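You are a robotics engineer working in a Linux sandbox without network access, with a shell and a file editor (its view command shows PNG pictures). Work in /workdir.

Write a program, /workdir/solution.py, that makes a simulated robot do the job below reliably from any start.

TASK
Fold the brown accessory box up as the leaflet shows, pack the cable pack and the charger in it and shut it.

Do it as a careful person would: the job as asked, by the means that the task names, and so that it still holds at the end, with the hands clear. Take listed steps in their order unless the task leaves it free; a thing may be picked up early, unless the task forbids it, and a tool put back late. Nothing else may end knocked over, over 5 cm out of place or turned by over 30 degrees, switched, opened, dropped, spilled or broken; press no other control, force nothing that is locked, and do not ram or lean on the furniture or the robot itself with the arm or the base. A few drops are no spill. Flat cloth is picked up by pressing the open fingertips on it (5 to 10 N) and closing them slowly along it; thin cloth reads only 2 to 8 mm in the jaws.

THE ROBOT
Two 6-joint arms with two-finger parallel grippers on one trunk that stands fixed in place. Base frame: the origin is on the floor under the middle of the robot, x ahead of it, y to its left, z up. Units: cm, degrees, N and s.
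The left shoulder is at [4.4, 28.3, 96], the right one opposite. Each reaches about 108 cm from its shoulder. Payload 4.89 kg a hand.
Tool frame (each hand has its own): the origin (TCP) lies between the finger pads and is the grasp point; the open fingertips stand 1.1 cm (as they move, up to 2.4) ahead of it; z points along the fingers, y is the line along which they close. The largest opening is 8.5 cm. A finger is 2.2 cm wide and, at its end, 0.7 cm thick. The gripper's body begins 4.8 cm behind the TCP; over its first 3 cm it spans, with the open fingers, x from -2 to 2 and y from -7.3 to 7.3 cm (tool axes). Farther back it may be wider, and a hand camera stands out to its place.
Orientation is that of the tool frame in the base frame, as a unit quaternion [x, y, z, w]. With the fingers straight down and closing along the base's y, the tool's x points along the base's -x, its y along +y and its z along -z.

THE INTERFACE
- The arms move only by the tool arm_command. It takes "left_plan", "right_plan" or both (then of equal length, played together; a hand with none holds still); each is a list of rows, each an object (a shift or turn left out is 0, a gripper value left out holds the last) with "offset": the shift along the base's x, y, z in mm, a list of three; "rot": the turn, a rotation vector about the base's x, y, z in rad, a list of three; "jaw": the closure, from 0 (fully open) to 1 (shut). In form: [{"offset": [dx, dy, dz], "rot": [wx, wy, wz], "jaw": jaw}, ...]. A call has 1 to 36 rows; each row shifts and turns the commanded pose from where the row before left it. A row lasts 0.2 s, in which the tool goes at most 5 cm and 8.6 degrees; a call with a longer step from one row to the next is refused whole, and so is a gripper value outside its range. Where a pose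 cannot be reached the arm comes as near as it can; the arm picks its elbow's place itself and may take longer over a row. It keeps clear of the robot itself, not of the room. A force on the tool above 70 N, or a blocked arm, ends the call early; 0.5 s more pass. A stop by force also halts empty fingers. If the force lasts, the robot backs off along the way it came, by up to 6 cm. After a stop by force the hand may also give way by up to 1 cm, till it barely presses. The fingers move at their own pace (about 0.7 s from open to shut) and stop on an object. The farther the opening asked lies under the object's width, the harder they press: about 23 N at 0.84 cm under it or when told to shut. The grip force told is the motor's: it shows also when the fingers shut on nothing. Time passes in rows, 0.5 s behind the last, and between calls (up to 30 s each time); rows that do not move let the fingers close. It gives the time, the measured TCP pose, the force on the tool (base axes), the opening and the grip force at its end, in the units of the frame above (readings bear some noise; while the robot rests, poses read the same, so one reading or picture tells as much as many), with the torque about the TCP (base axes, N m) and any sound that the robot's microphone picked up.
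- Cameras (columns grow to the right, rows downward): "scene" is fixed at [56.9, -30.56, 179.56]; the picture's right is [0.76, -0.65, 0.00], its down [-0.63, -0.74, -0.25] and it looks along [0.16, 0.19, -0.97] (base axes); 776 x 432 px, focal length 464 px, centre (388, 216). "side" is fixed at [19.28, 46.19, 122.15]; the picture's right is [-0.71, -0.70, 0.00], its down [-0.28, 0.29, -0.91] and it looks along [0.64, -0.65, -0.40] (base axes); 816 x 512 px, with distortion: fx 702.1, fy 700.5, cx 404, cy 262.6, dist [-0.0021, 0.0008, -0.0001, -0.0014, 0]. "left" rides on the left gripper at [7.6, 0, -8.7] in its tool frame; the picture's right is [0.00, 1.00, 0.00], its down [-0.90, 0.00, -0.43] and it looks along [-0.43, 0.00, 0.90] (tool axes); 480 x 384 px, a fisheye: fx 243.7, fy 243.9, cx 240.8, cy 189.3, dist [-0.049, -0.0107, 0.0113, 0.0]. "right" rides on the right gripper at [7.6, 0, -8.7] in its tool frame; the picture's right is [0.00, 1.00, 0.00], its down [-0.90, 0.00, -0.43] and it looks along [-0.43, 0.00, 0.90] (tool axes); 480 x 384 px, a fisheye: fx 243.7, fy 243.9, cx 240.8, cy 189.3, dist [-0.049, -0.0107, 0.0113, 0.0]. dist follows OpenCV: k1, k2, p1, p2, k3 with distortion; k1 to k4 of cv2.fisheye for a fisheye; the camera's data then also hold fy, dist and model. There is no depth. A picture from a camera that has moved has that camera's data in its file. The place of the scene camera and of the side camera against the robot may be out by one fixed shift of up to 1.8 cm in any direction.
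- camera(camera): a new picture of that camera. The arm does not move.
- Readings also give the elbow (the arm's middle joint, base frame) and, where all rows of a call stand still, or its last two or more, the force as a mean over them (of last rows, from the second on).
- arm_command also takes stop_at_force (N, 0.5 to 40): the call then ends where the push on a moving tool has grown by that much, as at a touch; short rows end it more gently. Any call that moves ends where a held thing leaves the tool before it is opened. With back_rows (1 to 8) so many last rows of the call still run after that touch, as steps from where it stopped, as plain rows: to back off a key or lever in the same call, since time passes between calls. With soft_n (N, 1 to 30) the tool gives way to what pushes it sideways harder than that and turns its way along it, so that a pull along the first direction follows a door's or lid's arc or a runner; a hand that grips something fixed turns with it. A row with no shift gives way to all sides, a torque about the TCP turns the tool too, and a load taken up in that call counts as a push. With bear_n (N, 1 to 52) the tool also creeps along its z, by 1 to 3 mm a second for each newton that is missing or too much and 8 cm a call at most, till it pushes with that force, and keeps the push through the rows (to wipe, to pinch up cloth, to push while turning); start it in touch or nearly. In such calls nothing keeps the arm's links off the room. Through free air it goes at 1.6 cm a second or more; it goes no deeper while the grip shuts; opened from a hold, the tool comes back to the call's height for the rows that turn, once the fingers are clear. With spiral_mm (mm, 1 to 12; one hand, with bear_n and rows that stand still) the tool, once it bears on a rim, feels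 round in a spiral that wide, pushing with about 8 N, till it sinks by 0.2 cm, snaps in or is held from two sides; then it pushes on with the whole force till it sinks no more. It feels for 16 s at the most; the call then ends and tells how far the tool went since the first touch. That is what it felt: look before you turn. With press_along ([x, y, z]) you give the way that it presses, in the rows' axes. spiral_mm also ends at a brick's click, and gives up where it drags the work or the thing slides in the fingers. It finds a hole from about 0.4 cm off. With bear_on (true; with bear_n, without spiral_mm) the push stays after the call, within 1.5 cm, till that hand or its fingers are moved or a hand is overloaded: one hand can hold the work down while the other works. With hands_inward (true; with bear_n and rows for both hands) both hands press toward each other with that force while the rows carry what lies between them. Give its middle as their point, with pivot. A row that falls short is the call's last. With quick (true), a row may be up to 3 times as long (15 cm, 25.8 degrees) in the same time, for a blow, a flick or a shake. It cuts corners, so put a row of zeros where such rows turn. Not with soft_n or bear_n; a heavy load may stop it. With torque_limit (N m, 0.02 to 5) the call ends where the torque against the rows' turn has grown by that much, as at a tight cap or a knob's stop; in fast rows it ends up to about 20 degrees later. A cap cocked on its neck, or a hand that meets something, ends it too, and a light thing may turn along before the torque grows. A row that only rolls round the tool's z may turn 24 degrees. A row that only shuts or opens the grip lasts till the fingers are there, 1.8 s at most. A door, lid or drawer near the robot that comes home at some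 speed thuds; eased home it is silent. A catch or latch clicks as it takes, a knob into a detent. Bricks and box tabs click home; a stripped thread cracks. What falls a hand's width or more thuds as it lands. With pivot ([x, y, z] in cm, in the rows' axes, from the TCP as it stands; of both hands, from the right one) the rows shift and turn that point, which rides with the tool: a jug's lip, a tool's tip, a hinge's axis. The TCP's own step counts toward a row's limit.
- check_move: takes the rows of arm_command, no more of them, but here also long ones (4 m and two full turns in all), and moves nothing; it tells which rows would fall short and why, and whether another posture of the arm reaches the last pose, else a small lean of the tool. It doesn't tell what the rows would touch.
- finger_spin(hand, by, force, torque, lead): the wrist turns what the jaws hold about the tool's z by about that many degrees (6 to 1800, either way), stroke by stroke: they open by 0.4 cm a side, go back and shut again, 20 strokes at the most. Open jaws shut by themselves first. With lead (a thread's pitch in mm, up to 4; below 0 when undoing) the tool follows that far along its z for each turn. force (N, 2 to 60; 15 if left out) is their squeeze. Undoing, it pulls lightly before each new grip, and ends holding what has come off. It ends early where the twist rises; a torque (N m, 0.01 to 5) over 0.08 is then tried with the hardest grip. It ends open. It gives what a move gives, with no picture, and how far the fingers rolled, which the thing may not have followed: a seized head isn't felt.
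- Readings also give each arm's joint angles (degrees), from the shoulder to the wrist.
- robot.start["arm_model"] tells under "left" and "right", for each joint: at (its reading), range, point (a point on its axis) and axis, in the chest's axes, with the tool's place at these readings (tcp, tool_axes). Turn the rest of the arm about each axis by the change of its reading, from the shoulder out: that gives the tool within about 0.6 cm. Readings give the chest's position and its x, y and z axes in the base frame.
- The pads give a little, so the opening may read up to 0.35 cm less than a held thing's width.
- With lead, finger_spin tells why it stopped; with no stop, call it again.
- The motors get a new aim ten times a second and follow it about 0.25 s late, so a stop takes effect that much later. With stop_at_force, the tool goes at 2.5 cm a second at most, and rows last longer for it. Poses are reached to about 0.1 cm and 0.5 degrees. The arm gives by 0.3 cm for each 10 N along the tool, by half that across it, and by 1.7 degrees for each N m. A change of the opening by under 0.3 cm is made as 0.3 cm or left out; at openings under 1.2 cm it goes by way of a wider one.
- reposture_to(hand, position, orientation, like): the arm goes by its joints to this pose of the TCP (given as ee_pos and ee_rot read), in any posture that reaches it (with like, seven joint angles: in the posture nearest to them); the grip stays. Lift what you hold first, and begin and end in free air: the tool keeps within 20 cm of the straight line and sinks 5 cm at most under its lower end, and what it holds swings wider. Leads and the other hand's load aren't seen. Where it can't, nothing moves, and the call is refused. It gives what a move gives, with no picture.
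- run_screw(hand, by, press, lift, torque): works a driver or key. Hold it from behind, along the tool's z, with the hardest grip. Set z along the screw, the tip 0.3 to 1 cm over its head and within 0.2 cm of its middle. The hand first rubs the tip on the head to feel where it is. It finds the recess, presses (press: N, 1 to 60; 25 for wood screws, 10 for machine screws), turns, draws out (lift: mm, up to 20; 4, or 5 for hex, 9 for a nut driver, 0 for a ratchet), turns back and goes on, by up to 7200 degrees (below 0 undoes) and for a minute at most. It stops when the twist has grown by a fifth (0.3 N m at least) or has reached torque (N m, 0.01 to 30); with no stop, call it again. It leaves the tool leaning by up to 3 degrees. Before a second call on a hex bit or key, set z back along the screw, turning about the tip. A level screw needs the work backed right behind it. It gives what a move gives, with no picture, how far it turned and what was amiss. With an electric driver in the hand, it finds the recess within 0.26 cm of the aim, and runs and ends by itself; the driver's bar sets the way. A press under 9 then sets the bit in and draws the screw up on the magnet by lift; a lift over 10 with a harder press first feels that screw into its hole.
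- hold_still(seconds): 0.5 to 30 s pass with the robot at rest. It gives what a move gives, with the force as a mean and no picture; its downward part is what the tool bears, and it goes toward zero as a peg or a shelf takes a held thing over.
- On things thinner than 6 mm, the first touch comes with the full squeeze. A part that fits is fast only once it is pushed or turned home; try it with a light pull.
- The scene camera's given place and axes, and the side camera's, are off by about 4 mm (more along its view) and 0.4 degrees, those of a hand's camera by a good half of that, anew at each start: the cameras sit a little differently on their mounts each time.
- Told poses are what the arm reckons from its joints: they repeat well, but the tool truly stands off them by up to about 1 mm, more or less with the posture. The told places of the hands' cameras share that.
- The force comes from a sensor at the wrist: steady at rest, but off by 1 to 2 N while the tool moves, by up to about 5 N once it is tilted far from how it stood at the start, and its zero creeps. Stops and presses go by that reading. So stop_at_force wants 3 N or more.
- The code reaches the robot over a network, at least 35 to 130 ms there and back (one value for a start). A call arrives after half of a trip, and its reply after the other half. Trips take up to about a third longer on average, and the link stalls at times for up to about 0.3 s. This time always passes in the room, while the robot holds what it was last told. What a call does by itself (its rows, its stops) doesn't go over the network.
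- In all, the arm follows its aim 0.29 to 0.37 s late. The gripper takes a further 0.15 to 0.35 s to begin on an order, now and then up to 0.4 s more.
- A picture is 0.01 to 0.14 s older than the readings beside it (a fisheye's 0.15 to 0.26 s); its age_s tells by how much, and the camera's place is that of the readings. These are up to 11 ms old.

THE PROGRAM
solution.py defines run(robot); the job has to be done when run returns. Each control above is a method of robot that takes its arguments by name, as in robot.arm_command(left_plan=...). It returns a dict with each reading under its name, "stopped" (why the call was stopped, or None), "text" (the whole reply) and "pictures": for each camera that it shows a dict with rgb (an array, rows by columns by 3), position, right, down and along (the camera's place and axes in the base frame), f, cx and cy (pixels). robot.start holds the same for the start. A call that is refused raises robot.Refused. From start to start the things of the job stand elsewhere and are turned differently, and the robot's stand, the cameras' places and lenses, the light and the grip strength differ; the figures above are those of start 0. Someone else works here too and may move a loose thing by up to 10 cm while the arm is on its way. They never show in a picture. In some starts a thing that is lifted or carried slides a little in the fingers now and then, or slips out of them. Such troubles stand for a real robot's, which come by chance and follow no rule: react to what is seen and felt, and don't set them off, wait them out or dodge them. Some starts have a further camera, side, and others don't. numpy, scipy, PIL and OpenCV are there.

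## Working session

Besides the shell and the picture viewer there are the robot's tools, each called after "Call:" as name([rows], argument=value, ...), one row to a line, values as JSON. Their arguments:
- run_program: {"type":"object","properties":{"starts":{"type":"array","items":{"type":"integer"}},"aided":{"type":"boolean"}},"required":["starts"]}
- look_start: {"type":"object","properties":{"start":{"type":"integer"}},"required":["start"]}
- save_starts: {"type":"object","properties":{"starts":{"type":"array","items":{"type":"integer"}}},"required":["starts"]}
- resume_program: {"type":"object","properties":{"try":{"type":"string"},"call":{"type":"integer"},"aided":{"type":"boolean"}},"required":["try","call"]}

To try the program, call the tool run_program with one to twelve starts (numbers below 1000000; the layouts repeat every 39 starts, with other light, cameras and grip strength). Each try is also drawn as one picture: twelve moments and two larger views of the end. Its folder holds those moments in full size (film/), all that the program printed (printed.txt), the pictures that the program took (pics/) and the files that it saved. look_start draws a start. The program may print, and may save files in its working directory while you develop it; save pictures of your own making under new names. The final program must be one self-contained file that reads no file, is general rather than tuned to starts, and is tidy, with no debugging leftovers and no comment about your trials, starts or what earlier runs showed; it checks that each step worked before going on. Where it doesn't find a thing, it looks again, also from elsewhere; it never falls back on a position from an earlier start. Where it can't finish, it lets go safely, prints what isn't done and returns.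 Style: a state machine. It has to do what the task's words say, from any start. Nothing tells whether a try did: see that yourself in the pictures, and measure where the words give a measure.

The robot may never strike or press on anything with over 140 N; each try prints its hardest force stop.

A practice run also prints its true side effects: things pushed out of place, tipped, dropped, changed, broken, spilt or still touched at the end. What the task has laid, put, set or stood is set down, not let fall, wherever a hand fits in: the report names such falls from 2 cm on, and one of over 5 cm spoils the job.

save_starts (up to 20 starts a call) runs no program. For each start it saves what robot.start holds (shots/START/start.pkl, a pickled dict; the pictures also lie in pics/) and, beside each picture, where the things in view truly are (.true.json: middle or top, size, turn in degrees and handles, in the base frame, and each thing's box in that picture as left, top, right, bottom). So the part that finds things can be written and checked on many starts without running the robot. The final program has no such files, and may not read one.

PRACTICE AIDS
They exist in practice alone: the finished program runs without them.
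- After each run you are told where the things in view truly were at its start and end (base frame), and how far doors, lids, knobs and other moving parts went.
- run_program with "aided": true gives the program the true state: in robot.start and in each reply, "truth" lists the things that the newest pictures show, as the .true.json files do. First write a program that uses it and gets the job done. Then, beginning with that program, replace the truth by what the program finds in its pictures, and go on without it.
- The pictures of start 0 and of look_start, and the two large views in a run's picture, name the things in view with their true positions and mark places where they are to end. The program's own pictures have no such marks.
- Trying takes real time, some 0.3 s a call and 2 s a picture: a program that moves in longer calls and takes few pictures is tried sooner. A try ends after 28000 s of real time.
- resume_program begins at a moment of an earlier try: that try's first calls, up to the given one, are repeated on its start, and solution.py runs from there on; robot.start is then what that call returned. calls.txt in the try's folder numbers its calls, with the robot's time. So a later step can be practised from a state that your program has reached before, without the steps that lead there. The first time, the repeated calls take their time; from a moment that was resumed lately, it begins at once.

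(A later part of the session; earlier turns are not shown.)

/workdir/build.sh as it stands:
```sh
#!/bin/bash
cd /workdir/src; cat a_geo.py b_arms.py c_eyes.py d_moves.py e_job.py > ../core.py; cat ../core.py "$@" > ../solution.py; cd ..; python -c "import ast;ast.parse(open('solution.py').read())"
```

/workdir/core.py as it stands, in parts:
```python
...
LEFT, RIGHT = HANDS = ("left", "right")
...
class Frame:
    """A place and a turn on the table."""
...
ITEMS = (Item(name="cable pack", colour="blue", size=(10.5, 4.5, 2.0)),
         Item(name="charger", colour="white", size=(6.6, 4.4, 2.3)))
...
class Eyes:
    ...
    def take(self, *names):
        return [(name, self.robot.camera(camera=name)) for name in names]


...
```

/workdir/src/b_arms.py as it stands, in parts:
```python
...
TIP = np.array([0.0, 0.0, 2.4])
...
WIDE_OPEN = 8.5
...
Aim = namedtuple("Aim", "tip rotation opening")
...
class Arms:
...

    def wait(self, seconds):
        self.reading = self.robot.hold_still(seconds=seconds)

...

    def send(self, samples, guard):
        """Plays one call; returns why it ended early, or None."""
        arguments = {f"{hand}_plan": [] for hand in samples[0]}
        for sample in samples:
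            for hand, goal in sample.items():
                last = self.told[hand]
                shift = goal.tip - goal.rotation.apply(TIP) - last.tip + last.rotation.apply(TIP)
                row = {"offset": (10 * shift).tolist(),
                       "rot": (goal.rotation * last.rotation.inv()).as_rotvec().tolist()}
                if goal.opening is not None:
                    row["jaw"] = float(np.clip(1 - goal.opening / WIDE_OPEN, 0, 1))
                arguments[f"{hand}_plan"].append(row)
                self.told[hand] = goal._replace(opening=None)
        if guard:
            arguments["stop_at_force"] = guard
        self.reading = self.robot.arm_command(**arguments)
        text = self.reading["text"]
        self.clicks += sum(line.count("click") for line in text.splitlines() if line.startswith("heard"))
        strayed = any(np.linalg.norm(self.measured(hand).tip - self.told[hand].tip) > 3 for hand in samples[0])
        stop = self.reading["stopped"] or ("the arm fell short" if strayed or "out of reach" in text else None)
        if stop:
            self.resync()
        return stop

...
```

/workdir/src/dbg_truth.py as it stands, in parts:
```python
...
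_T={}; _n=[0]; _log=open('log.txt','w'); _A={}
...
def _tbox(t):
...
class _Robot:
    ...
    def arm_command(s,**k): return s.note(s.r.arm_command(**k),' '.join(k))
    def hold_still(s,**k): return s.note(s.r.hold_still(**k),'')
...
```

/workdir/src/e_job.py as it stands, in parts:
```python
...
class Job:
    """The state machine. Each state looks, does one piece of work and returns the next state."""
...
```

```bash
cd /workdir && cat src/e_job.py; cat src/dbg_truth.py src/dbg_fake.py; cat dry.py
```

```text
# --------------------------------------------------------------------------- picking and placing

def grasp_rotation(item, azimuth, along, across):
    """The tool over an item, in the item's frame, leaning along and across the finger pads."""
    return rz(azimuth - item.yaw) * ry(along) * rx(-across) * tool(0)


def choose_grasp(item, narrow_only):
    """The most upright grasp that the left arm reaches: its lean, rotation, tip height and width."""
    home = bearing(shoulder(LEFT) - item.origin) % 360
    options = []
    for turn, width in ((0, item.size[1]), (90, item.size[0])):
        if turn and (narrow_only or width > WIDE_OPEN - 1.5):
            continue
        azimuth = home + wrapped(item.yaw + turn - home, 180)
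        options += [(along + 3 * across + turn / 4, azimuth, along, across * np.sign(home - azimuth), width)
                    for along in range(0, 37, 4) for across in range(0, 19, 3)]
    for cost, azimuth, along, across, width in sorted(options):
        rotation = grasp_rotation(item, azimuth, along, across)
        height = (item.foot + 0.45 + tip_length(width) - TIP[2] + 1.1 * sind(along)
                  + (width / 2 + 0.7) * sind(abs(across)) - 0.2 * (across != 0))
        if all(in_reach(LEFT, item.to_base([0, 0, z]), rz(item.yaw) * rotation) for z in (height, CLEAR_HEIGHT)):
            return cost, rotation, height, width
    raise Fault(f"the {item.name} is out of reach")


# ---------------------------------------------------------------------------------------- job

WORK_Y = -6.5
UPRIGHT = 90.0


class Job:
    """The state machine. Each state looks, does one piece of work and returns the next state."""

    def __init__(self, robot):
        self.arms = Arms(robot)
        self.eyes = Eyes(robot)
        self.folder = Folder(self.arms)
        self.box = Box()
        self.work = None
        self.items = {}
        self.tries = Counter()
        self.refused = robot.Refused

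    def run(self):
        state = self.survey
        while state:
            try:
                state = state()
            except (Fault, self.refused) as fault:
                print(f"{state.__name__}: {fault}")
                self.count(state.__name__, 6)
                self.let_go()

    def count(self, what, most=3):
        """Counts a try at something; returns how many there were before."""
        self.tries[what] += 1
        if self.tries[what] > most:
            raise GiveUp(f"{what} failed {most} times")
        return self.tries[what] - 1

    def let_go(self):
        self.arms.attempt({hand: [self.arms.at_height(hand, 20)] for hand in HANDS}, speed=8)

    # ---- looking

    def facing(self):
        """The box's frame, turned round if need be so that v points to the robot's left."""
        return Frame(self.box.x, self.box.y, wrapped(self.box.yaw, 180))

    def overlook(self, left=(2.5, 10.5, 21), right=(2.5, -10.5, 21), azimuths=(180, 180)):
        frame = self.facing()
        self.arms.together({hand: self.arms.route(hand, vantage(hand, frame, at, azimuth), 14)
                            for hand, at, azimuth in zip(HANDS, (left, right), azimuths)}, rest=1)
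        return self.eyes.take(LEFT, RIGHT, "scene")

    def look(self, *panels, **places):
        self.box = self.eyes.track_box(self.overlook(**places), self.box, panels)

    def hold(self, hand, at, other_goal, lean=25):
        """Presses the box down and makes sure that it still lies where it was seen."""
        self.folder.hold(hand, self.facing(), at, other_goal, lean)
        seen, self.box = self.box, self.eyes.track_box(self.eyes.take(LEFT, RIGHT, "scene"), self.box, ())
        if seen.distance(self.box) > 0.8 or abs(wrapped(seen.yaw - self.box.yaw)) > 3:
            raise Fault("the box has moved")

    # ---- states

    def survey(self):
        self.arms.together({hand: [vantage(hand, Frame(), (66, SIGN[hand] * 30 - 5, 36), 180)] for hand in HANDS}, rest=1)
        views = self.eyes.take(LEFT, RIGHT, "scene")
        self.box = self.eyes.find_box(views, self.box)
        self.items = {item.name: self.eyes.find_item(views, item) for item in ITEMS}
        self.work = Frame(min(self.eyes.table_edge(views, self.box) + 10.5, 76), WORK_Y, 0)
        self.backdrop = self.work.x + 25
        return self.calibrate

    def calibrate(self):
        views = self.overlook((-3, 9, 19), (-3, -16, 19), (90, 270))[:2] + self.overlook()
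        self.box = self.eyes.calibrate(views, self.box)
        return self.make_room

    def stations(self):
        """The frames through which the blank slides to the place of work, clear of what stands behind."""
        turn = wrapped(self.box.yaw)
        outline = np.concatenate([self.box.from_base(solid) for solid in self.box.solids()]) - BLANK_MIDDLE
        begin, end = self.box.to_base(BLANK_MIDDLE), self.work.to_base(BLANK_MIDDLE)
        frames = []
        for part in np.linspace(0, 1, 4 + int(abs(turn) / 8)):
            yaw = turn * (1 - part)
            x = min(end[0], self.backdrop - 3 - rz(yaw).apply(outline)[:, 0].max())
            middle = np.array([x, begin[1] + part * (end[1] - begin[1]), 0])
            frames.append(Frame(*(middle - rz(yaw).apply(BLANK_MIDDLE))[:2], yaw))
        return frames

    def in_the_way(self, item):
        corners = item.solids()[0]
        for frame in [self.box] + self.stations():
            u, v, _ = frame.from_base(corners).T
            if u.min() < 19.5 and u.max() > -19.5 and v.min() < 24.5 and v.max() > -36:
                return True
        return choose_grasp(item, False)[0] > 0

    def make_room(self):
        for item in sorted(self.items.values(), key=lambda item: -item.y):
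            if self.in_the_way(item):
                self.count(f"putting the {item.name} aside", 5)
                others = [other for other in self.items.values() if other is not item]
                places = [replace(item, x=self.work.x + dx, y=WORK_Y + dy, yaw=180, foot=0.0)
                          for dy in (30, 36, 42) for dx in (-3, 3, 9, 14)]
                free = [place for place in places
                        if not self.in_the_way(place) and all(place.distance(other) > 11.5 for other in others)]
                if not free:
                    raise GiveUp(f"there is no room to put the {item.name} aside")
                self.carry(item.name, min(free, key=item.distance), 3.0, False)
                return self.make_room
        return self.fold_sides

    def fold_sides(self):
        self.look(*SIDE.values())
        nearer = -1 if abs(wrapped(self.box.yaw)) < 90 else 1
        if self.box.angles[SIDE[nearer]] < 60:
            self.fold_side(nearer)
        elif self.box.distance(self.work) > 2.5 or abs(wrapped(self.box.yaw)) > 5:
            self.count("sliding the blank into place")
            self.box.yaw = wrapped(self.box.yaw)
            self.arms.travel(LEFT, aim(LEFT, self.work, (0, 30, 21), tool(180)))
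            self.folder.drag(RIGHT, self.box, nearer, self.stations())
            self.box = replace(self.box, x=self.work.x, y=self.work.y, yaw=self.work.yaw)
        else:
            side = min(SIDE, key=lambda side: self.box.angles[SIDE[side]])
            if self.box.angles[SIDE[side]] > 84:
                return self.fold_ears
            self.fold_side(side)
        return self.fold_sides

    def fold_side(self, side):
        self.count(f"folding the {SIDE[side]}", 4)
        away = side if abs(wrapped(self.box.yaw)) < 90 else -side

        def flap():
            return Flap(self.arms, RIGHT, self.facing(), (away * 10.15, -4), 90 + 90 * away, 5.32)

        self.hold(LEFT, (0, 4, CARD), flap().beside())
        now = self.box.angles[SIDE[side]]
        if now < 35:
            flap().crease(158, 8, CREASE_TIME)
        else:
            flap().crease_again(now, 164, 10, CREASE_TIME)

    def fold_ears(self):
        self.look(*SIDE.values(), *EAR.values())
        for end, hand, holder in ((-1, RIGHT, LEFT), (1, LEFT, RIGHT)):
            sides = [side for side in (1, -1) if self.box.angles[EAR[side, end]] < 78]
            if sides:
                self.hold(holder, (0, -4 * end, CARD), self.folder.ear_aim(hand, self.box, sides[0], end, -65))
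                for side in sides:
                    self.folder.crease_ear(hand, self.box, side, end, 150 + 7 * self.count(f"folding the {EAR[side, end]}"))
                return self.fold_ears
        return self.square_sides

    def square_sides(self):
        sides = [side for side in (-1, 1) if self.box.angles[SIDE[side]] < 88]
        if not sides or self.tries["standing the sides upright"] == 2:
            return self.fold_front
        self.count("standing the sides upright")
        self.hold(RIGHT, (0, -4, CARD), aim(LEFT, self.box, (sides[0] * 13.5, 6, 0), tool(90)))
        for side in sides:
            self.folder.square_side(self.box, side)
        self.look(*SIDE.values(), *EAR.values())
        return self.square_sides

    def fold_front(self):
        self.count("folding the front wall", 1)
        self.hold(RIGHT, (0, -4, CARD), self.folder.front_flap(self.box).beside())
        self.folder.crease_front(self.box)
        self.eyes.track_box(self.eyes.take(LEFT, RIGHT, "scene"), self.box, ())
        self.folder.roll_front(self.box)
        self.folder.press_tabs(self.box)
        self.box = self.box.bent(dict.fromkeys(("front", "top", "inner"), UPRIGHT))
        self.look("front")
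        print("clicks", self.arms.clicks)
        if self.box.angles["front"] < 85:
            return self.fold_front
        return self.fold_wings

    def fold_wings(self):
        self.look(*WING.values(), "flap", left=(2.5, -2, 21), right=(2.5, -23, 21))
        for side in (-1, 1):
            now = self.box.angles[WING[side]]
            if now < 90:
                self.count(f"folding the {WING[side]}", 4)

                def flap():
                    return Flap(self.arms, RIGHT, self.box, (side * 9.7, -24), 90 + 90 * side, 4.55)

                self.hold(LEFT, (-side * 1.5, -20, CARD), flap().beside(), 30)
                if now < 35:
                    flap().crease(163, 3, CREASE_TIME)
                else:
                    flap().crease_again(now, 172, 4, CREASE_TIME)
                return self.fold_wings
        if self.box.angles["flap"] < 35:
            self.count("folding the flap")

            def flap():
                return Flap(self.arms, RIGHT, self.box, (0, -28.76), 90, 4.55)

            self.hold(LEFT, (0, -16, CARD), flap().beside(), 30)
            flap().crease(116, 3, 0)
            return self.fold_wings
        return self.pack

    def is_packed(self, item):
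        u, v, _ = self.box.from_base(item.solids()[0]).T
        return abs(u).max() < 8.6 and -7 < v.min() and v.max() < 6.2

    def pack(self):
        self.look()
        for name, item in self.items.items():
            if not self.is_packed(item):
                self.count(f"packing the {name}", 5)
                u, v, yaw = PACKED[name]
                x, y, _ = self.box.to_base((u, v, 0))
                self.arms.travel(RIGHT, aim(RIGHT, self.box, (2.5, -25, 21), tool(180)))
                self.carry(name, replace(item, x=x, y=y, yaw=self.box.yaw + yaw, foot=CARD), WALL_HEIGHT + 1.5, True)
                return self.pack
        return self.shut

    def shut(self):
        self.count("shutting the lid", 1)
        self.hold(LEFT, (0, 7.8, WALL_HEIGHT), self.folder.lid_aim(self.box, 5, 26, 35), 45)
        self.folder.loosen_lid(self.box)
        self.eyes.track_box(self.eyes.take(LEFT, RIGHT, "scene"), self.box, ())
        self.folder.raise_lid(self.box)
        self.eyes.track_box(self.eyes.take(LEFT, RIGHT, "scene"), self.box, ())
        self.folder.tuck_lid(self.box)
        self.box = self.box.bent(dict.fromkeys(("back", "lid", "flap"), UPRIGHT))
        self.look("lid")
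        self.look("lid", left=(0, 14, 14), right=(-12, -10, 14), azimuths=(90, 180))
        return None

    # ---- handling the things to pack

    def sight(self, name, narrow_only):
        """Brings the open left hand over an item and looks till it is seen right below."""
        for _ in range(4):
            item = self.items[name]
            _, rotation, _, width = choose_grasp(item, narrow_only)
            self.arms.travel(LEFT, aim(LEFT, item, (0, 0, 0), rotation, opening=WIDE_OPEN))
            self.items[name] = self.eyes.find_item(self.eyes.take(LEFT), item)
            if item.distance(self.items[name]) < 2 and abs(wrapped(item.yaw - self.items[name].yaw, 180)) < 15:
                return self.items[name]
        raise Fault(f"the {name} is not seen where it was")

    def carry(self, name, place, lift, narrow_only):
        item = self.sight(name, narrow_only)
        _, rotation, height, width = choose_grasp(item, narrow_only)
        around = aim(LEFT, item, height * UP, rotation, opening=width + 1.9)
        self.arms.travel(LEFT, around)
        self.arms.lower(LEFT, around, item.foot + item.size[2] + 1)
        self.arms.grip(LEFT, width - 0.7)
        if abs(self.arms.opening(LEFT) - width + 0.1) > 0.45:
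            raise Fault(f"the {name} is not between the fingers")
        azimuth = attitude(rotation)[2]
        place = replace(place, yaw=170 + wrapped(place.yaw + azimuth - 170, 180) - azimuth)
        height -= item.foot
        self.arms.move(LEFT, self.arms.at_height(LEFT, height + lift), aim(LEFT, place, (height + lift) * UP, rotation), speed=15)
        self.arms.lower(LEFT, aim(LEFT, place, (height + place.foot + 0.3) * UP, rotation), height + lift - 1)
        self.arms.attempt({LEFT: [aim(LEFT, place, (height + place.foot - 0.1) * UP, rotation)]}, speed=1, guard=4)
        self.arms.grip(LEFT, width + 1.0)
        self.items[name] = place
        self.sight(name, True)


def run(robot):
    job = Job(robot)
    try:
        job.run()
    except GiveUp as reason:
        print(f"Not done: {reason}")
        job.let_go()

# ---- practice only
import pickle, re
_N={'front wall':'front','wall top':'top','inner wall':'inner','back wall':'back','lid':'lid','lid flap':'flap'}
for _a,_b in(('left','far'),('right','near')):
    _N.update({_a+' side':_b+' side',_a+' lid wing':_b+' wing',_a+' front ear':_b+' front ear',_a+' back ear':_b+' back ear'})
_PIV={'back wall':(0,-8.15),'front wall':(0,8.15),'left side':(10.15,0),'right side':(-10.15,0)}
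_T={}; _n=[0]; _log=open('log.txt','w'); _A={}
def _eat(rep):
    t={x['name'].replace('brown accessory box ','').replace('brown accessory ',''):x for x in rep.get('truth') or []}; _T.update(t); return t
def _short(n): return ''.join(w[0] for w in n.split()) if ' ' in n else n
def _changes(A):
    now={_short(v):round(_T[k]['now']) for k,v in _N.items() if k in _T}
    if 'box' in _T: now['box']=(*_T['box']['centre'][:2],_T['box']['yaw'],_T['box']['tilt'])
    for k in('cable pack','charger'):
        if k in _T: now[k[:3]]=(*_T[k]['centre'],_T[k]['yaw'],_T[k]['tilt'])
    s=' '.join(f'{k}={v}' for k,v in now.items() if A.get(k,0)!=v).replace(', ',','); A.update(now); return s
def _tbox(t):
    A=[];B=[]
    if 'box' in t: A.append((0,0));B.append(t['box']['centre'][:2])
    for k,p in _PIV.items():
        if k in t: A.append(p);B.append(t[k]['pivot'][:2])
    for k,p in(('lid',(0,-13.45)),('lid flap',(0,-28.76))):
        if k in t and t[k]['pivot'][2]<74.5: A.append(p);B.append(t[k]['pivot'][:2])
    if len(A)<2: return _tbox(_T)
    A=np.array(A,float);B=np.array(B);a0,b0=A.mean(0),B.mean(0);M=(A-a0).T@(B-b0)
    a=np.degrees(np.arctan2(M[0,1]-M[1,0],M[0,0]+M[1,1]));o=b0-rz(a).apply(np.r_[a0,0])[:2]
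    return Box(o[0],o[1],a).bent({v:_T[k]['now'] for k,v in _N.items() if k in _T})
class _Robot:
    def __init__(s,r): s.r=r; s.start=r.start; s.Refused=r.Refused; s.t={}; s.pics=[]; s.n=0
    def note(s,rep,tag):
        import inspect
        s.n+=1; s.flush(); _eat(rep); s.time=rep['time_s']
        who='/'.join(f.function for f in inspect.stack()[3:9][::-1] if f.function not in('send','attempt','together','move','run','_run'))[-40:]
        f=lambda v,n=1:','.join('%.*f'%(n,x) for x in v)
        o=''
        for h in HANDS:
            tip=np.array(rep[h+'_ee_pos'])+Rotation.from_quat(rep[h+'_ee_rot']).apply(TIP)
            if _job: tip=_job[0].box.from_base(tip)
            o+=f" {h[0].upper() if h in tag else h[0]}({f(tip)}) F{f(rep[h+'_ft_force'],0)} w{rep[h+'_grip_width']:.1f}" if h in tag else f" {h[0]}F{f(rep[h+'_ft_force'],0)}"
        extra=[l for l in rep['text'].split('\n') if not l.startswith(('left_','right_','left joints','right joints','chest','time_s','stops so far')) and 'as was asked' not in l]
        print(s.n,rep['time_s'],who,o,_changes(_A),' | '.join(extra)[:200],file=_log,flush=True); return rep
    def flush(s):
        if s.pics:
            b=_tbox(s.t) if 'box' in _T else None
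            pickle.dump(dict(pics=s.pics,box=b and (b.x,b.y,b.yaw,b.angles),items={k:_T[k] for k in('cable pack','charger') if k in _T},seen=list(s.t)),open('look%03d.pkl'%(s.n-1),'wb'))
        s.pics=[]; s.t={}
    def arm_command(s,**k): return s.note(s.r.arm_command(**k),' '.join(k))
    def hold_still(s,**k): return s.note(s.r.hold_still(**k),'')
    def camera(s,camera):
        s.n+=1; rep=s.r.camera(camera=camera); s.t.update(_eat(rep)); s.pics.append((camera,rep['pictures'][camera])); return rep
_job=[]; _run=run; _init=Job.__init__
def _ini(s,robot): _init(s,robot); _job.append(s)
Job.__init__=_ini
def run(robot):
    r=_Robot(robot); _eat(robot.start)
    try: _run(r)
    finally: r.n+=1; r.flush()
_B={}
def _fb(s,views,box,panels=()):
    c=_changes(_B)
    if c: print(s.robot.n,s.robot.time,c)
    return _tbox(s.robot.t)
Eyes.track_box=Eyes.find_box=Eyes.calibrate=_fb
def _fi(s,views,item):
    t=_T[item.name]; return replace(item,x=t['centre'][0],y=t['centre'][1],yaw=t['yaw']+90,foot=t['foot_top_z'][0]-74)
Eyes.find_item=_fi
Eyes.table_edge=lambda s,v,b: b.x-18
# dry run with a kinematic fake robot: catches exceptions and refused rows
import pickle,sys,numpy as np
import core as c
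from core import *
s=int(sys.argv[1]); st=pickle.load(open(f'shots/{s}/start.pkl','rb')); P=pickle.load(open('poses.pkl','rb'))[s]
from geo import Ts
class R:
    class Refused(Exception): pass
    start=st; r=dict(st); t=0; n=0
    def arm_command(s,stop_at_force=None,**k):
        s.r=dict(s.r,text='',stopped=None); s.n+=1
        for h,rows in k.items():
            h=h[:-5]; assert len(rows)<=36
            for row in rows:
                assert np.linalg.norm(row['offset'])<=50 and np.degrees(np.linalg.norm(row['rot']))<=8.6,row
                s.r[h+'_ee_pos']=np.array(s.r[h+'_ee_pos'])+np.array(row['offset'])/10
                s.r[h+'_ee_rot']=(Rotation.from_rotvec(row['rot'])*Rotation.from_quat(s.r[h+'_ee_rot'])).as_quat()
                Rr=Rotation.from_quat(s.r[h+'_ee_rot']); D=arm_joints(h,s.r[h+'_ee_pos']+Rr.apply(TIP),Rr)[1]
                if D>81: print('stretch',h,s.n,round(D,1),s.r[h+'_ee_pos'].round(1))
                if 'jaw' in row:
                    w=8.5*(1-row['jaw']); s.r[h+'_grip_width']=max(w,.9)+(.6 if 3.5<w<6 else 0)
            s.r[h+'_ft_force']=[0,0,30]
        s.t+=len(rows)*.2+.6; return s.r
    def hold_still(s,seconds): s.t+=seconds+.6; return s.r
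    def camera(s,camera): return {'pictures':st['pictures']}
r=R(); job=Job(r)
def tb(s,v,b,panels=()):
    if b.x==0: b=Box(*P[0],np.degrees(P[1]))
    return b.bent({p:(60 if p=='flap' else 91) for p in PANELS if job.tries['folding the '+p]})
Eyes.track_box=Eyes.find_box=Eyes.calibrate=tb
Eyes.find_item=lambda e,v,i,*a:i if i.x else replace(i,x=Ts[s][i.name]['centre'][0],y=Ts[s][i.name]['centre'][1],yaw=Ts[s][i.name]['yaw']+90)
Eyes.table_edge=lambda s,v,b: min(b.x-18,65)
try: job.run()
except GiveUp as e: print('GIVEUP',e)
print(s,r.n,round(r.t),[k[12:15] for k in job.tries if 'aside' in k])
```

```bash
cd /workdir && ls runs/036_start13 | head -60; head -c 1500 runs/036_start13/calls.txt; echo; wc runs/036_start13/calls.txt; sed -n 1,30p runs/036_start13/log.txt | cut -c1-200
```

```text
calls.txt
film
film.png
log.txt
look004.pkl
look008.pkl
look012.pkl
look014.pkl
look025.pkl
look027.pkl
look038.pkl
look042.pkl
look048.pkl
look059.pkl
look070.pkl
look076.pkl
look087.pkl
look091.pkl
look097.pkl
look113.pkl
look119.pkl
look135.pkl
look141.pkl
look155.pkl
look161.pkl
look172.pkl
look202.pkl
look206.pkl
look212.pkl
look223.pkl
look229.pkl
look240.pkl
look246.pkl
look257.pkl
look263.pkl
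look274.pkl
look280.pkl
look291.pkl
look297.pkl
look308.pkl
look314.pkl
look325.pkl
pics
printed.txt
solution.py
1 1.9 s arm_command
2 2.0 s camera
3 2.1 s camera
4 2.2 s camera
5 5.7 s arm_command
6 5.8 s camera
7 5.9 s camera
8 6.0 s camera
9 9.3 s arm_command
10 9.4 s camera
11 9.5 s camera
12 9.6 s camera
13 11.9 s arm_command
14 12.0 s camera
15 13.4 s arm_command
16 14.9 s arm_command
17 16.8 s arm_command
18 19.4 s arm_command
19 21.7 s arm_command
20 22.7 s arm_command
21 24.2 s arm_command
22 25.5 s arm_command
23 27.2 s arm_command
24 29.4 s arm_command
25 29.4 s camera
26 31.4 s arm_command
27 31.5 s camera
28 32.8 s arm_command
29 34.4 s arm_command
30 36.5 s arm_command
31 38.9 s arm_command
32 41.0 s arm_command
33 42.0 s arm_command
34 43.5 s arm_command
35 44.9 s arm_command
36 46.6 s arm_command
37 48.8 s arm_command
38 48.9 s camera
39 51.8 s arm_command
40 51.9 s camera
41 52.0 s camera
42 52.1 s camera
43 55.4 s arm_command
44 57.1 s arm_command
45 59.1 s arm_command
46 59.2 s camera
47 59.3 s camera
48 59.4 s camera
49 61.2 s arm_command
50 62.7 s arm_command
51 63.9 s arm_command
52 67.2 s arm_command
53 73.2 s arm_command
54 78.8 s hold_still
55 82.3 s arm_command
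56 87.6 s arm_command
57 87.7 s camera
58 87.7 s camera
59 87.8 s camera
60 90.2 s arm_command
61 93.5 s arm_command
62 94.6 s arm_command
63 97.2 s arm_command
64 99.1 s arm_command
65 104.0 s arm_command
66 106.0 s arm_command
67 110.3 s arm_command
68 110.4 s camera
69 110.5 s camera
70 110.5 s camera
71 113.9 s arm_command
72 115.6 s arm_command
73 117.3 s arm_command
74 117.4 s camera
75 117.5 s cam
 326 1304 7096 runs/036_start13/calls.txt
1 1.9 survey  L(66.0,25.0,36.0) F-0,-0,0 w8.5 R(66.0,-35.0,36.1) F-0,-0,-0 w8.5 box=(75.6,-17.9,177.0,0) cab=(79.5,20.7,75.0,41.0,0) cha=(64.3,18.8,75.1,128.0,0) 
5 5.7 calibrate/overlook  L(-3.0,9.0,19.0) F0,0,0 w8.5 R(-3.0,-16.0,19.0) F-0,0,0 w8.5  
9 9.3 calibrate/overlook  L(1.0,11.5,21.0) F-0,0,-0 w8.5 R(2.5,-10.5,21.0) F0,0,-0 w8.5  
13 11.9 carry/sight/travel  L(2.1,38.9,10.1) F0,-0,0 w8.5 rF-0,0,-0  
15 13.4 make_room/carry/travel  L(2.1,38.8,10.1) F0,-1,0 w6.5 rF-0,-0,-0  
16 14.9 make_room/carry/lower  L(2.2,38.8,3.1) F0,0,0 w6.5 rF-0,-0,-0  
17 16.8 make_room/carry/lower  L(2.2,38.8,0.3) F-0,0,1 w6.5 rF-0,-0,-0  
18 19.4 make_room/carry/grip  L(2.2,38.8,0.4) F-0,0,1 w4.5 rF-0,-0,-0 cab=(79.6,20.7,75.0,41.0,0) 
19 21.7 make_room/carry  L(-0.3,41.5,3.4) F0,-0,-0 w4.5 rF-0,-0,0 cab=(77.3,23.6,77.7,90.0,0) 
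20 22.7 make_room/carry/lower  L(-0.3,41.5,2.3) F-0,-0,0 w4.5 rF-0,-0,0 cab=(77.3,23.6,76.7,90.0,0) 
21 24.2 make_room/carry/lower  L(-0.3,41.5,0.7) F-1,-0,1 w4.5 rF-0,0,0 cab=(77.3,23.6,75.0,90.0,0) 
22 25.5 make_room/carry  L(-0.3,41.5,0.6) F0,-0,1 w4.5 rF-0,-0,0  
23 27.2 make_room/carry/grip  L(-0.3,41.5,0.6) F0,-0,1 w5.5 rF-0,0,0  
24 29.4 carry/sight/travel  L(-0.4,41.5,10.0) F0,-0,-1 w8.5 rF0,0,-0  
26 31.4 carry/sight/travel  L(-13.1,36.3,9.9) F0,-0,0 w8.5 rF-0,-0,-0  
28 32.8 make_room/carry/travel  L(-13.1,36.3,10.0) F0,-0,0 w6.3 rF-0,-0,-0  
29 34.4 make_room/carry/lower  L(-13.0,36.3,3.3) F0,-0,0 w6.3 rF0,-0,0  
30 36.5 make_room/carry/lower  L(-13.1,36.3,0.2) F-0,-0,1 w6.3 rF0,-0,-0  
31 38.9 make_room/carry/grip  L(-13.1,36.2,0.2) F-0,0,0 w4.4 rF-0,-0,-0 cha=(64.2,18.9,75.2,128.0,0) 
32 41.0 make_room/carry  L(-12.5,41.0,3.2) F0,-0,-1 w4.4 rF-0,0,0 cha=(65.1,23.6,78.1,90.0,0) 
33 42.0 make_room/carry/lower  L(-12.4,40.9,2.2) F0,-0,0 w4.4 rF-0,-0,0 cha=(65.1,23.6,77.2,90.0,0) 
34 43.5 make_room/carry/lower  L(-12.4,40.9,0.5) F0,-0,0 w4.4 rF-0,0,0 cha=(65.1,23.6,75.5,90.0,0) 
35 44.9 make_room/carry  L(-12.4,40.9,0.2) F-1,-0,1 w4.4 rF-0,0,-0 cha=(65.1,23.6,75.2,90.0,0) 
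36 46.6 make_room/carry/grip  L(-12.4,40.9,0.2) F-0,0,0 w5.5 rF0,0,-0 cha=(65.1,23.6,75.1,90.0,0) 
37 48.8 carry/sight/travel  L(-12.4,41.0,10.0) F0,0,-0 w8.5 rF0,0,-0  
39 51.8 fold_sides/look/overlook  L(1.1,11.5,20.9) F-0,-0,-0 w8.5 R(2.5,-10.5,21.0) F-0,0,-0 w8.5  
43 55.4 fold_sides/fold_side/hold/hold  L(0.1,3.0,10.0) F-0,-1,1 w0.0 R(-17.3,-4.1,10.0) F0,-0,0 w2.0  
44 57.1 fold_side/hold/hold  L(0.0,3.0,1.7) F0,-1,1 w0.0 rF0,0,-0  
45 59.1 fold_side/hold/hold  L(0.0,3.0,0.7) F-4,-0,35 w0.0 rF0,0,0  
49 61.2 crease/lift/travel  lF-5,-0,35 R(-17.3,-4.1,9.9) F0,0,0 w2.0  
```

```bash
cd /workdir && grep overlook runs/036_start13/log.txt | cut -c1-140; grep -n -A12 "^241\|^242" runs/036_start13/log.txt | cut -c1-160 | head -30
```

```text
5 5.7 calibrate/overlook  L(-3.0,9.0,19.0) F0,0,0 w8.5 R(-3.0,-16.0,19.0) F-0,0,0 w8.5  
9 9.3 calibrate/overlook  L(1.0,11.5,21.0) F-0,0,-0 w8.5 R(2.5,-10.5,21.0) F0,0,-0 w8.5  
39 51.8 fold_sides/look/overlook  L(1.1,11.5,20.9) F-0,-0,-0 w8.5 R(2.5,-10.5,21.0) F-0,0,-0 w8.5  
56 87.6 fold_sides/look/overlook  L(1.2,11.4,21.0) F-0,-0,0 w8.5 R(2.7,-10.5,20.9) F-0,0,-0 w8.5  
67 110.3 fold_sides/look/overlook  L(2.7,10.5,21.0) F0,-0,0 w8.5 R(2.6,-10.5,20.9) F-0,0,-0 w8.5  
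84 144.1 fold_sides/look/overlook  L(2.7,10.5,20.9) F0,-1,-0 w8.5 R(2.5,-10.3,20.9) F0,0,-0 w8.5  
88 145.5 fold_ears/look/overlook  L(2.7,10.5,21.0) F0,-1,-0 w8.5 R(2.5,-10.3,20.9) F0,0,-0 w8.5  
110 195.3 fold_ears/look/overlook  L(2.7,10.5,21.0) F-0,-0,-0 w8.5 R(2.5,-10.3,20.8) F0,1,-1 w8.5  
132 246.4 fold_ears/look/overlook  L(2.8,10.4,20.9) F-0,-0,-0 w8.5 R(2.5,-10.3,20.9) F0,0,-1 w8.5  
152 277.9 square_sides/look/overlook  L(2.9,10.4,20.9) F1,0,-0 w8.5 R(2.5,-10.4,20.9) F0,0,-1 w8.5  
199 371.9 fold_front/look/overlook  L(2.6,10.5,21.0) F0,-1,-1 w8.5 R(2.5,-10.5,20.9) F0,0,-1 w8.5  
203 374.0 fold_wings/look/overlook  L(2.6,-2.0,21.0) F1,0,-0 w8.5 R(2.5,-23.0,20.9) F1,0,-0 w8.5  
220 408.3 fold_wings/look/overlook  L(2.5,-2.0,21.0) F1,-1,-0 w8.5 R(2.6,-23.1,20.9) F0,0,-1 w8.5  
237 442.5 fold_wings/look/overlook  L(2.5,-2.0,21.0) F0,-1,-0 w8.5 R(2.6,-23.1,20.9) F0,0,-1 w8.5  
254 476.1 fold_wings/look/overlook  L(2.5,-2.0,21.0) F0,-1,-1 w8.5 R(2.9,-23.2,20.7) F-0,0,-1 w8.5  
271 511.2 fold_wings/look/overlook  L(2.5,-2.0,21.0) F0,-1,-0 w8.5 R(2.8,-23.1,20.7) F1,0,-1 w8.5  
288 545.4 fold_wings/look/overlook  L(2.4,-2.0,21.0) F0,-1,-0 w8.5 R(2.9,-23.0,20.6) F1,0,-1 w8.5  
305 579.7 fold_wings/look/overlook  L(2.5,-2.1,21.1) F-0,-1,0 w8.5 R(3.0,-23.0,20.5) F1,0,-2 w8.5  
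322 614.1 fold_wings/look/overlook  L(2.4,-2.0,21.0) F0,-0,-0 w8.5 R(3.0,-22.9,20.4) F1,0,-1 w8.5  
165:241 446.1 fold_wings/hold/hold  L(1.4,-21.0,10.0) F0,-1,0 w0.0 R(-15.9,-24.2,9.7) F1,0,-1 w1.9  
166:242 447.9 fold_wings/hold/hold  L(1.5,-21.0,1.9) F1,-2,1 w0.0 rF1,0,-1  
167-243 449.8 fold_wings/hold/hold  L(1.5,-21.0,0.9) F-1,-3,32 w0.0 rF1,0,-1  
168-247 451.9 crease/lift/travel  lF-1,-3,32 R(-15.9,-24.2,9.7) F1,0,-0 w1.9  
169-248 453.4 fold_wings/crease/lift  lF-1,-3,32 R(-15.9,-24.2,0.7) F1,0,-1 w1.9  
170-249 454.6 fold_wings/crease/lift  lF-0,-4,32 R(-15.9,-24.2,0.0) F-2,1,8 w1.9  
171-250 457.9 fold_wings/crease/lift  lF0,-4,31 R(-14.5,-24.1,2.6) F-16,-0,6 w1.9 nw=38 
172-251 462.4 fold_wings/crease  lF-1,-3,32 R(-7.4,-24.2,1.0) F-0,0,2 w1.9 nw=169 
173-252 468.0 fold_wings/crease/let_back  lF-1,-3,32 rF1,-0,2 nw=168 
174-253 471.6 fold_wings/crease/let_back  lF1,-2,34 R(-14.1,-24.1,9.9) F0,0,-1 w1.9 nw=99 
175-254 476.1 fold_wings/look/overlook  L(2.5,-2.0,21.0) F0,-1,-1 w8.5 R(2.9,-23.2,20.7) F-0,0,-1 w8.5  
176-258 480.5 fold_wings/hold/hold  L(-1.5,-21.0,10.0) F1,-1,-0 w0.0 R(16.5,-24.1,9.7) F0,-0,-1 w2.0  
177-259 482.3 fold_wings/hold/hold  L(-1.5,-21.0,1.9) F0,-1,0 w0.0 rF0,0,-1  
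178-260 484.2 fold_wings/hold/hold  L(-1.5,-21.0,0.8) F1,-1,33 w0.0 rF0,0,-1  
```

```bash
cd /workdir && cat > solution.py <<'EOF'
import numpy as np
from scipy.spatial.transform import Rotation as R
def run(robot):
    r=robot.start
    def go(rows,tag):
        nonlocal r
        p=np.array(r['right_ee_pos']);q=R.from_quat(r['right_ee_rot'])
        r=robot.arm_command(right_plan=rows); r=robot.hold_still(seconds=1)
        e=sum(np.array(x.get('offset',[0,0,0]),float) for x in rows); Q=R.identity()
        for x in rows: Q=R.from_rotvec(x.get('rot',[0,0,0]))*Q
        print(tag,(10*(np.array(r['right_ee_pos'])-p)).round(2),e.round(2),(R.from_quat(r['right_ee_rot'])*q.inv()).as_rotvec().round(4),Q.as_rotvec().round(4))
    go([{}],'none')
    go([{'offset':[0.04,0.44,0.149]}]*36,'small')
    go([{'offset':[-1.049,-1.449,1.549]}]*36,'mid')
    go([{'rot':[0.0004,0.0014,0.0044]}]*36,'rot')
    go([{'rot':[0.00049,0.00449,0.01449]}]*36,'rot')
    rng=np.random.default_rng(0)
    for i in range(3):
        go([{'offset':list(rng.normal(0,5,3)),'rot':list(rng.normal(0,.02,3))} for _ in range(36)],'rand')
EOF
```

```text
(no output)
```

Call:
run_program(starts=[13], aided=true)

```text
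start 13: the program ran to its end; ended at 70 s after 16 calls; force stops 0; side effects: none; picture: runs/037_start13/film.png
truly, at the start (base frame, cm): brown accessory box middle [75.6, -17.9, 74.1], turned 177.0 degrees; cable pack middle [79.5, 20.7, 75.0], turned 41.0 degrees; brown accessory box inside top [75.6, -18.1, 74.3], turned 177.0 degrees; charger middle [64.3, 18.8, 75.1], turned 128.0 degrees; brown accessory box right lid wing middle [62.9, -38.9, 74.1], turned to 0.0 degrees (shut 90.0, open 0.0); brown accessory box lid middle [74.7, -39.0, 74.1], turned to 0.0 degrees (shut 90.0, open 0.0); brown accessory box right back ear middle [62.4, -28.1, 74.1], turned to 0.0 degrees (shut 90.0, open 0.0); brown accessory box back wall middle [75.1, -28.8, 74.1], turned to -0.0 degrees (shut 90.0, open 0.0); brown accessory box lid flap middle [74.3, -48.9, 74.1], turned to 0.0 degrees (shut 90.0, open 0.0); brown accessory box right side middle [62.8, -17.4, 74.1], turned to 0.0 degrees (shut 90.0, open 0.0); brown accessory box left lid wing middle [86.4, -39.9, 74.1], turned to 0.0 degrees (shut 90.0, open 0.0); brown accessory box left back ear middle [87.9, -29.2, 74.1], turned to 0.0 degrees (shut 90.0, open 0.0); brown accessory box right front ear middle [63.3, -6.6, 74.1], turned to -0.0 degrees (shut 90.0, open 0.0); brown accessory box left side middle [88.4, -18.5, 74.1], turned to 0.0 degrees (shut 90.0, open 0.0); brown accessory box inner wall middle [76.4, -1.2, 74.1], turned to -0.0 degrees (shut 90.0, open 0.0); brown accessory box front wall middle [76.1, -7.1, 74.1], turned to -0.0 degrees (shut 90.0, open 0.0)
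truly, at the end (base frame, cm): brown accessory box middle [75.6, -17.9, 74.1], turned 177.0 degrees; cable pack middle [79.5, 20.7, 75.0], turned 41.0 degrees; brown accessory box inside top [75.6, -18.1, 74.3], turned 177.0 degrees; charger middle [64.3, 18.8, 75.1], turned 128.0 degrees; brown accessory box right back ear middle [62.4, -28.1, 74.1], turned to 0.0 degrees (shut 90.0, open 0.0); brown accessory box right side middle [62.8, -17.4, 74.1], turned to 0.0 degrees (shut 90.0, open 0.0); brown accessory box back wall middle [75.1, -28.8, 74.1], turned to -0.0 degrees (shut 90.0, open 0.0); brown accessory box right lid wing middle [62.9, -38.9, 74.1], turned to 0.0 degrees (shut 90.0, open 0.0); brown accessory box lid middle [74.7, -39.0, 74.1], turned to 0.0 degrees (shut 90.0, open 0.0); brown accessory box right front ear middle [63.3, -6.6, 74.1], turned to -0.0 degrees (shut 90.0, open 0.0); brown accessory box front wall middle [76.1, -7.1, 74.1], turned to -0.0 degrees (shut 90.0, open 0.0); brown accessory box left back ear middle [87.9, -29.2, 74.1], turned to 0.0 degrees (shut 90.0, open 0.0); brown accessory box lid flap middle [74.3, -48.9, 74.1], turned to 0.0 degrees (shut 90.0, open 0.0); brown accessory box left side middle [88.4, -18.5, 74.1], turned to 0.0 degrees (shut 90.0, open 0.0); brown accessory box wall top middle [76.2, -4.1, 74.1], turned to -0.0 degrees (shut 90.0, open 0.0); brown accessory box left lid wing middle [86.4, -39.9, 74.1], turned to 0.0 degrees (shut 90.0, open 0.0)
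truly, parts that move: brown accessory box right lid wing turns from 90 (shut) to 0 (open) degrees: 0 at the start, 0 to 0 on the way, 0 at the end; brown accessory box lid turns from 90 (shut) to 0 (open) degrees: 0 at the start, 0 to 0 on the way, 0 at the end; brown accessory box right back ear turns from 90 (shut) to 0 (open) degrees: 0 at the start, 0 to 0 on the way, 0 at the end; brown accessory box back wall turns from 90 (shut) to 0 (open) degrees: -0 at the start, -0 to -0 on the way, -0 at the end; brown accessory box lid flap turns from 90 (shut) to 0 (open) degrees: 0 at the start, 0 to 0 on the way, 0 at the end; brown accessory box right side turns from 90 (shut) to 0 (open) degrees: 0 at the start, 0 to 0 on the way, 0 at the end; brown accessory box left lid wing turns from 90 (shut) to 0 (open) degrees: 0 at the start, 0 to 0 on the way, 0 at the end; brown accessory box left back ear turns from 90 (shut) to 0 (open) degrees: 0 at the start, 0 to 0 on the way, 0 at the end
none [0. 0. 0.] [0. 0. 0.] [0. 0. 0.] [0. 0. 0.]
small [-0.1 13.8  3.7] [ 1.44 15.84  5.36] [0. 0. 0.] [0. 0. 0.]
mid [-35.5 -49.5  54. ] [-37.76 -52.16  55.76] [0. 0. 0.] [0. 0. 0.]
rot [-0.3  0.3  0. ] [0. 0. 0.] [0.01   0.052  0.1581] [0.0144 0.0504 0.1584]
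rot [-0.1 -0.6  0.2] [0. 0. 0.] [0.0173 0.1613 0.5143] [0.0176 0.1616 0.5216]
rand [-0.5 60.7  5.4] [-0.07 60.55  5.49] [-0.1899 -0.2012  0.2158] [-0.1926 -0.2065  0.2085]
rand [ 17.4  33.4 -51.8] [ 16.95  33.14 -52.86] [-0.133  -0.0871 -0.1116] [-0.1366 -0.0859 -0.1124]
rand [ 5.3 45.7  7.6] [ 4.97 46.15  7.93] [-0.1139 -0.1683 -0.0477] [-0.1131 -0.164  -0.049 ]
```

```bash
cd /workdir && python - <<'EOF'
import re
p='src/b_arms.py'; s=open(p).read()
old=s[s.index("                last = self.told[hand]\n"):s.index("        if guard:\n")]
new='''                arguments[f"{hand}_plan"].append(self.row(hand, goal))
'''
s=s.replace(old,new)
s=s.replace('''    def send(self, samples, guard):''','''    def row(self, hand, goal):
        """The next row toward a goal, rounded as the robot rounds it so that no error builds up."""
        last = self.told[hand]
        turn = (goal.rotation * last.rotation.inv()).as_rotvec().round(4)
        rotation = Rotation.from_rotvec(turn) * last.rotation
        swung = last.tip - last.rotation.apply(TIP) + rotation.apply(TIP)
        offset = (10 * (goal.tip - swung)).round(1)
        self.told[hand] = Aim(swung + offset / 10, rotation, None)
        row = {"offset": offset.tolist(), "rot": turn.tolist()}
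        if goal.opening is not None:
            row["jaw"] = float(np.clip(1 - goal.opening / WIDE_OPEN, 0, 1))
        return row

    def send(self, samples, guard):''')
s=s.replace('''    def wait(self, seconds):''','''    def true_up(self, *hands):
        """Corrects the record of hands that rest in free air by their readings."""
        for hand in hands:
            measured, told = self.measured(hand), self.told[hand]
            turn = np.degrees((measured.rotation * told.rotation.inv()).magnitude())
            if np.linalg.norm(measured.tip - told.tip) > 0.15 or turn > 0.7:
                self.told[hand] = measured

    def wait(self, seconds):''')
open(p,'w').write(s)
p='src/e_job.py'; s=open(p).read()
s=s.replace('''zip(HANDS, (left, right), azimuths)}, rest=1)
''','''zip(HANDS, (left, right), azimuths)}, rest=2)
        self.arms.true_up(*HANDS)
''')
open(p,'w').write(s)
EOF
cat > src/dbg_resume.py <<'EOF'
def _survey(s):
    v=s.eyes.take(LEFT,RIGHT,'scene'); s.box=_tbox(s.robot_t()) if hasattr(s,'robot_t') else _tbox(s.eyes.robot.t)
    for it in ITEMS:
        if it.name in _T:
            t=_T[it.name]; s.items[it.name]=replace(it,x=t['centre'][0],y=t['centre'][1],yaw=t['yaw']+90,foot=t['foot_top_z'][0]-74)
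    s.work=Frame(s.box.x,s.box.y,0); s.backdrop=s.box.x+25
    return getattr(s,_STATE)
Job.survey=_survey
EOF
echo "_STATE='fold_wings'" > src/dbg_state.py; ./build.sh dbg_truth.py dbg_fake.py dbg_resume.py dbg_state.py
```

```text
(no output)
```

Call:
resume_program(try="runs/036_start13", call=254, aided=true)

```text
start 13: the program ran to its end; ended at 665 s after 115 calls; force stops 0; side effects: none; picture: runs/038_start13/film.png
truly, at the start (base frame, cm): brown accessory box middle [75.6, -17.9, 74.1], turned 177.0 degrees; cable pack middle [79.5, 20.7, 75.0], turned 41.0 degrees; brown accessory box inside top [75.6, -18.1, 74.3], turned 177.0 degrees; charger middle [64.3, 18.8, 75.1], turned 128.0 degrees; brown accessory box right lid wing middle [62.9, -38.9, 74.1], turned to 0.0 degrees (shut 90.0, open 0.0); brown accessory box lid middle [74.7, -39.0, 74.1], turned to 0.0 degrees (shut 90.0, open 0.0); brown accessory box right back ear middle [62.4, -28.1, 74.1], turned to 0.0 degrees (shut 90.0, open 0.0); brown accessory box back wall middle [75.1, -28.8, 74.1], turned to -0.0 degrees (shut 90.0, open 0.0); brown accessory box lid flap middle [74.3, -48.9, 74.1], turned to 0.0 degrees (shut 90.0, open 0.0); brown accessory box right side middle [62.8, -17.4, 74.1], turned to 0.0 degrees (shut 90.0, open 0.0); brown accessory box left lid wing middle [86.4, -39.9, 74.1], turned to 0.0 degrees (shut 90.0, open 0.0); brown accessory box left back ear middle [87.9, -29.2, 74.1], turned to 0.0 degrees (shut 90.0, open 0.0); brown accessory box right front ear middle [63.3, -6.6, 74.1], turned to -0.0 degrees (shut 90.0, open 0.0); brown accessory box left side middle [88.4, -18.5, 74.1], turned to 0.0 degrees (shut 90.0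, open 0.0); brown accessory box inner wall middle [76.4, -1.2, 74.1], turned to -0.0 degrees (shut 90.0, open 0.0); brown accessory box front wall middle [76.1, -7.1, 74.1], turned to -0.0 degrees (shut 90.0, open 0.0)
truly, at the end (base frame, cm): brown accessory box middle [68.4, -6.6, 74.1], turned -180.0 degrees; cable pack middle [65.8, -6.9, 75.3], turned 0.0 degrees; brown accessory box inside top [68.4, -6.8, 74.3], turned -180.0 degrees; charger middle [72.6, -6.9, 75.4], turned 90.0 degrees; brown accessory box wall top middle [68.4, 1.2, 79.5], turned to 90.3 degrees (shut 90.0, open 0.0); brown accessory box right back ear middle [61.2, -14.5, 76.8], turned to 89.5 degrees (shut 90.0, open 0.0); brown accessory box front wall middle [68.4, 1.5, 76.8], turned to 89.5 degrees (shut 90.0, open 0.0); brown accessory box inner wall middle [68.4, 0.8, 76.8], turned to 88.9 degrees (shut 90.0, open 0.0); brown accessory box lid flap middle [68.4, 0.4, 76.6], turned to 85.1 degrees (shut 90.0, open 0.0); brown accessory box left front ear middle [75.6, 1.2, 76.8], turned to 89.6 degrees (shut 90.0, open 0.0); brown accessory box right lid wing middle [58.9, -7.1, 77.1], turned to 98.0 degrees (shut 90.0, open 0.0); brown accessory box right front ear middle [61.1, 1.2, 76.8], turned to 89.6 degrees (shut 90.0, open 0.0); brown accessory box right side middle [58.2, -6.6, 76.8], turned to 90.0 degrees (shut 90.0, open 0.0); brown accessory box back wall middle [68.4, -14.9, 76.8], turned to 87.8 degrees (shut 90.0, open 0.0); brown accessory box lid middle [68.4, -7.3, 79.1], turned to 94.7 degrees (shut 90.0, open 0.0); brown accessory box left lid wing middle [77.9, -7.1, 77.1], turned to 94.4 degrees (shut 90.0, open 0.0)
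truly, parts that move: brown accessory box right lid wing turns from 90 (shut) to 0 (open) degrees: 0 at the start, 0 to 169.1 on the way, 98 at the end; brown accessory box lid turns from 90 (shut) to 0 (open) degrees: 0 at the start, 0 to 94.7 on the way, 94.7 at the end; brown accessory box right back ear turns from 90 (shut) to 0 (open) degrees: 0 at the start, -69.2 to 146.5 on the way, 89.5 at the end; brown accessory box back wall turns from 90 (shut) to 0 (open) degrees: -0 at the start, -0 to 90.5 on the way, 87.8 at the end; brown accessory box lid flap turns from 90 (shut) to 0 (open) degrees: 0 at the start, 0 to 114.3 on the way, 85.1 at the end; brown accessory box right side turns from 90 (shut) to 0 (open) degrees: 0 at the start, 0 to 158.2 on the way, 90 at the end; brown accessory box left lid wing turns from 90 (shut) to 0 (open) degrees: 0 at the start, 0 to 161.9 on the way, 94.4 at the end; brown accessory box left back ear turns from 90 (shut) to 0 (open) degrees: 0 at the start, -69 to 146.7 on the way, 89.5 at the end
7 477.7 front=90 top=90 inner=89 fs=90 ffe=90 fbe=86 ns=90 nw=99 nfe=90 nbe=86 box=(68.4,-6.5,180.0,0) cab=(77.3,23.6,75.0,90.0,0) cha=(65.1,23.6,75.1,90.0,0)
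24 515.1 fw=95
40 541.8 flap=58
62 572.3 cab=(65.8,-6.8,75.3,0.0,0)
80 599.2 cha=(72.7,-6.8,75.4,90.0,0)
94 622.7 lid=20 flap=59 cha=(72.7,-6.7,75.4,90.0,0)
100 634.8 back=90 lid=50 flap=58 fbe=90 nbe=90
111 661.0 back=88 lid=95 flap=85 fw=94 nw=98 box=(68.4,-6.6,-180.0,0) cab=(65.8,-6.9,75.3,0.0,0) cha=(72.6,-6.9,75.4,90.0,0)
```

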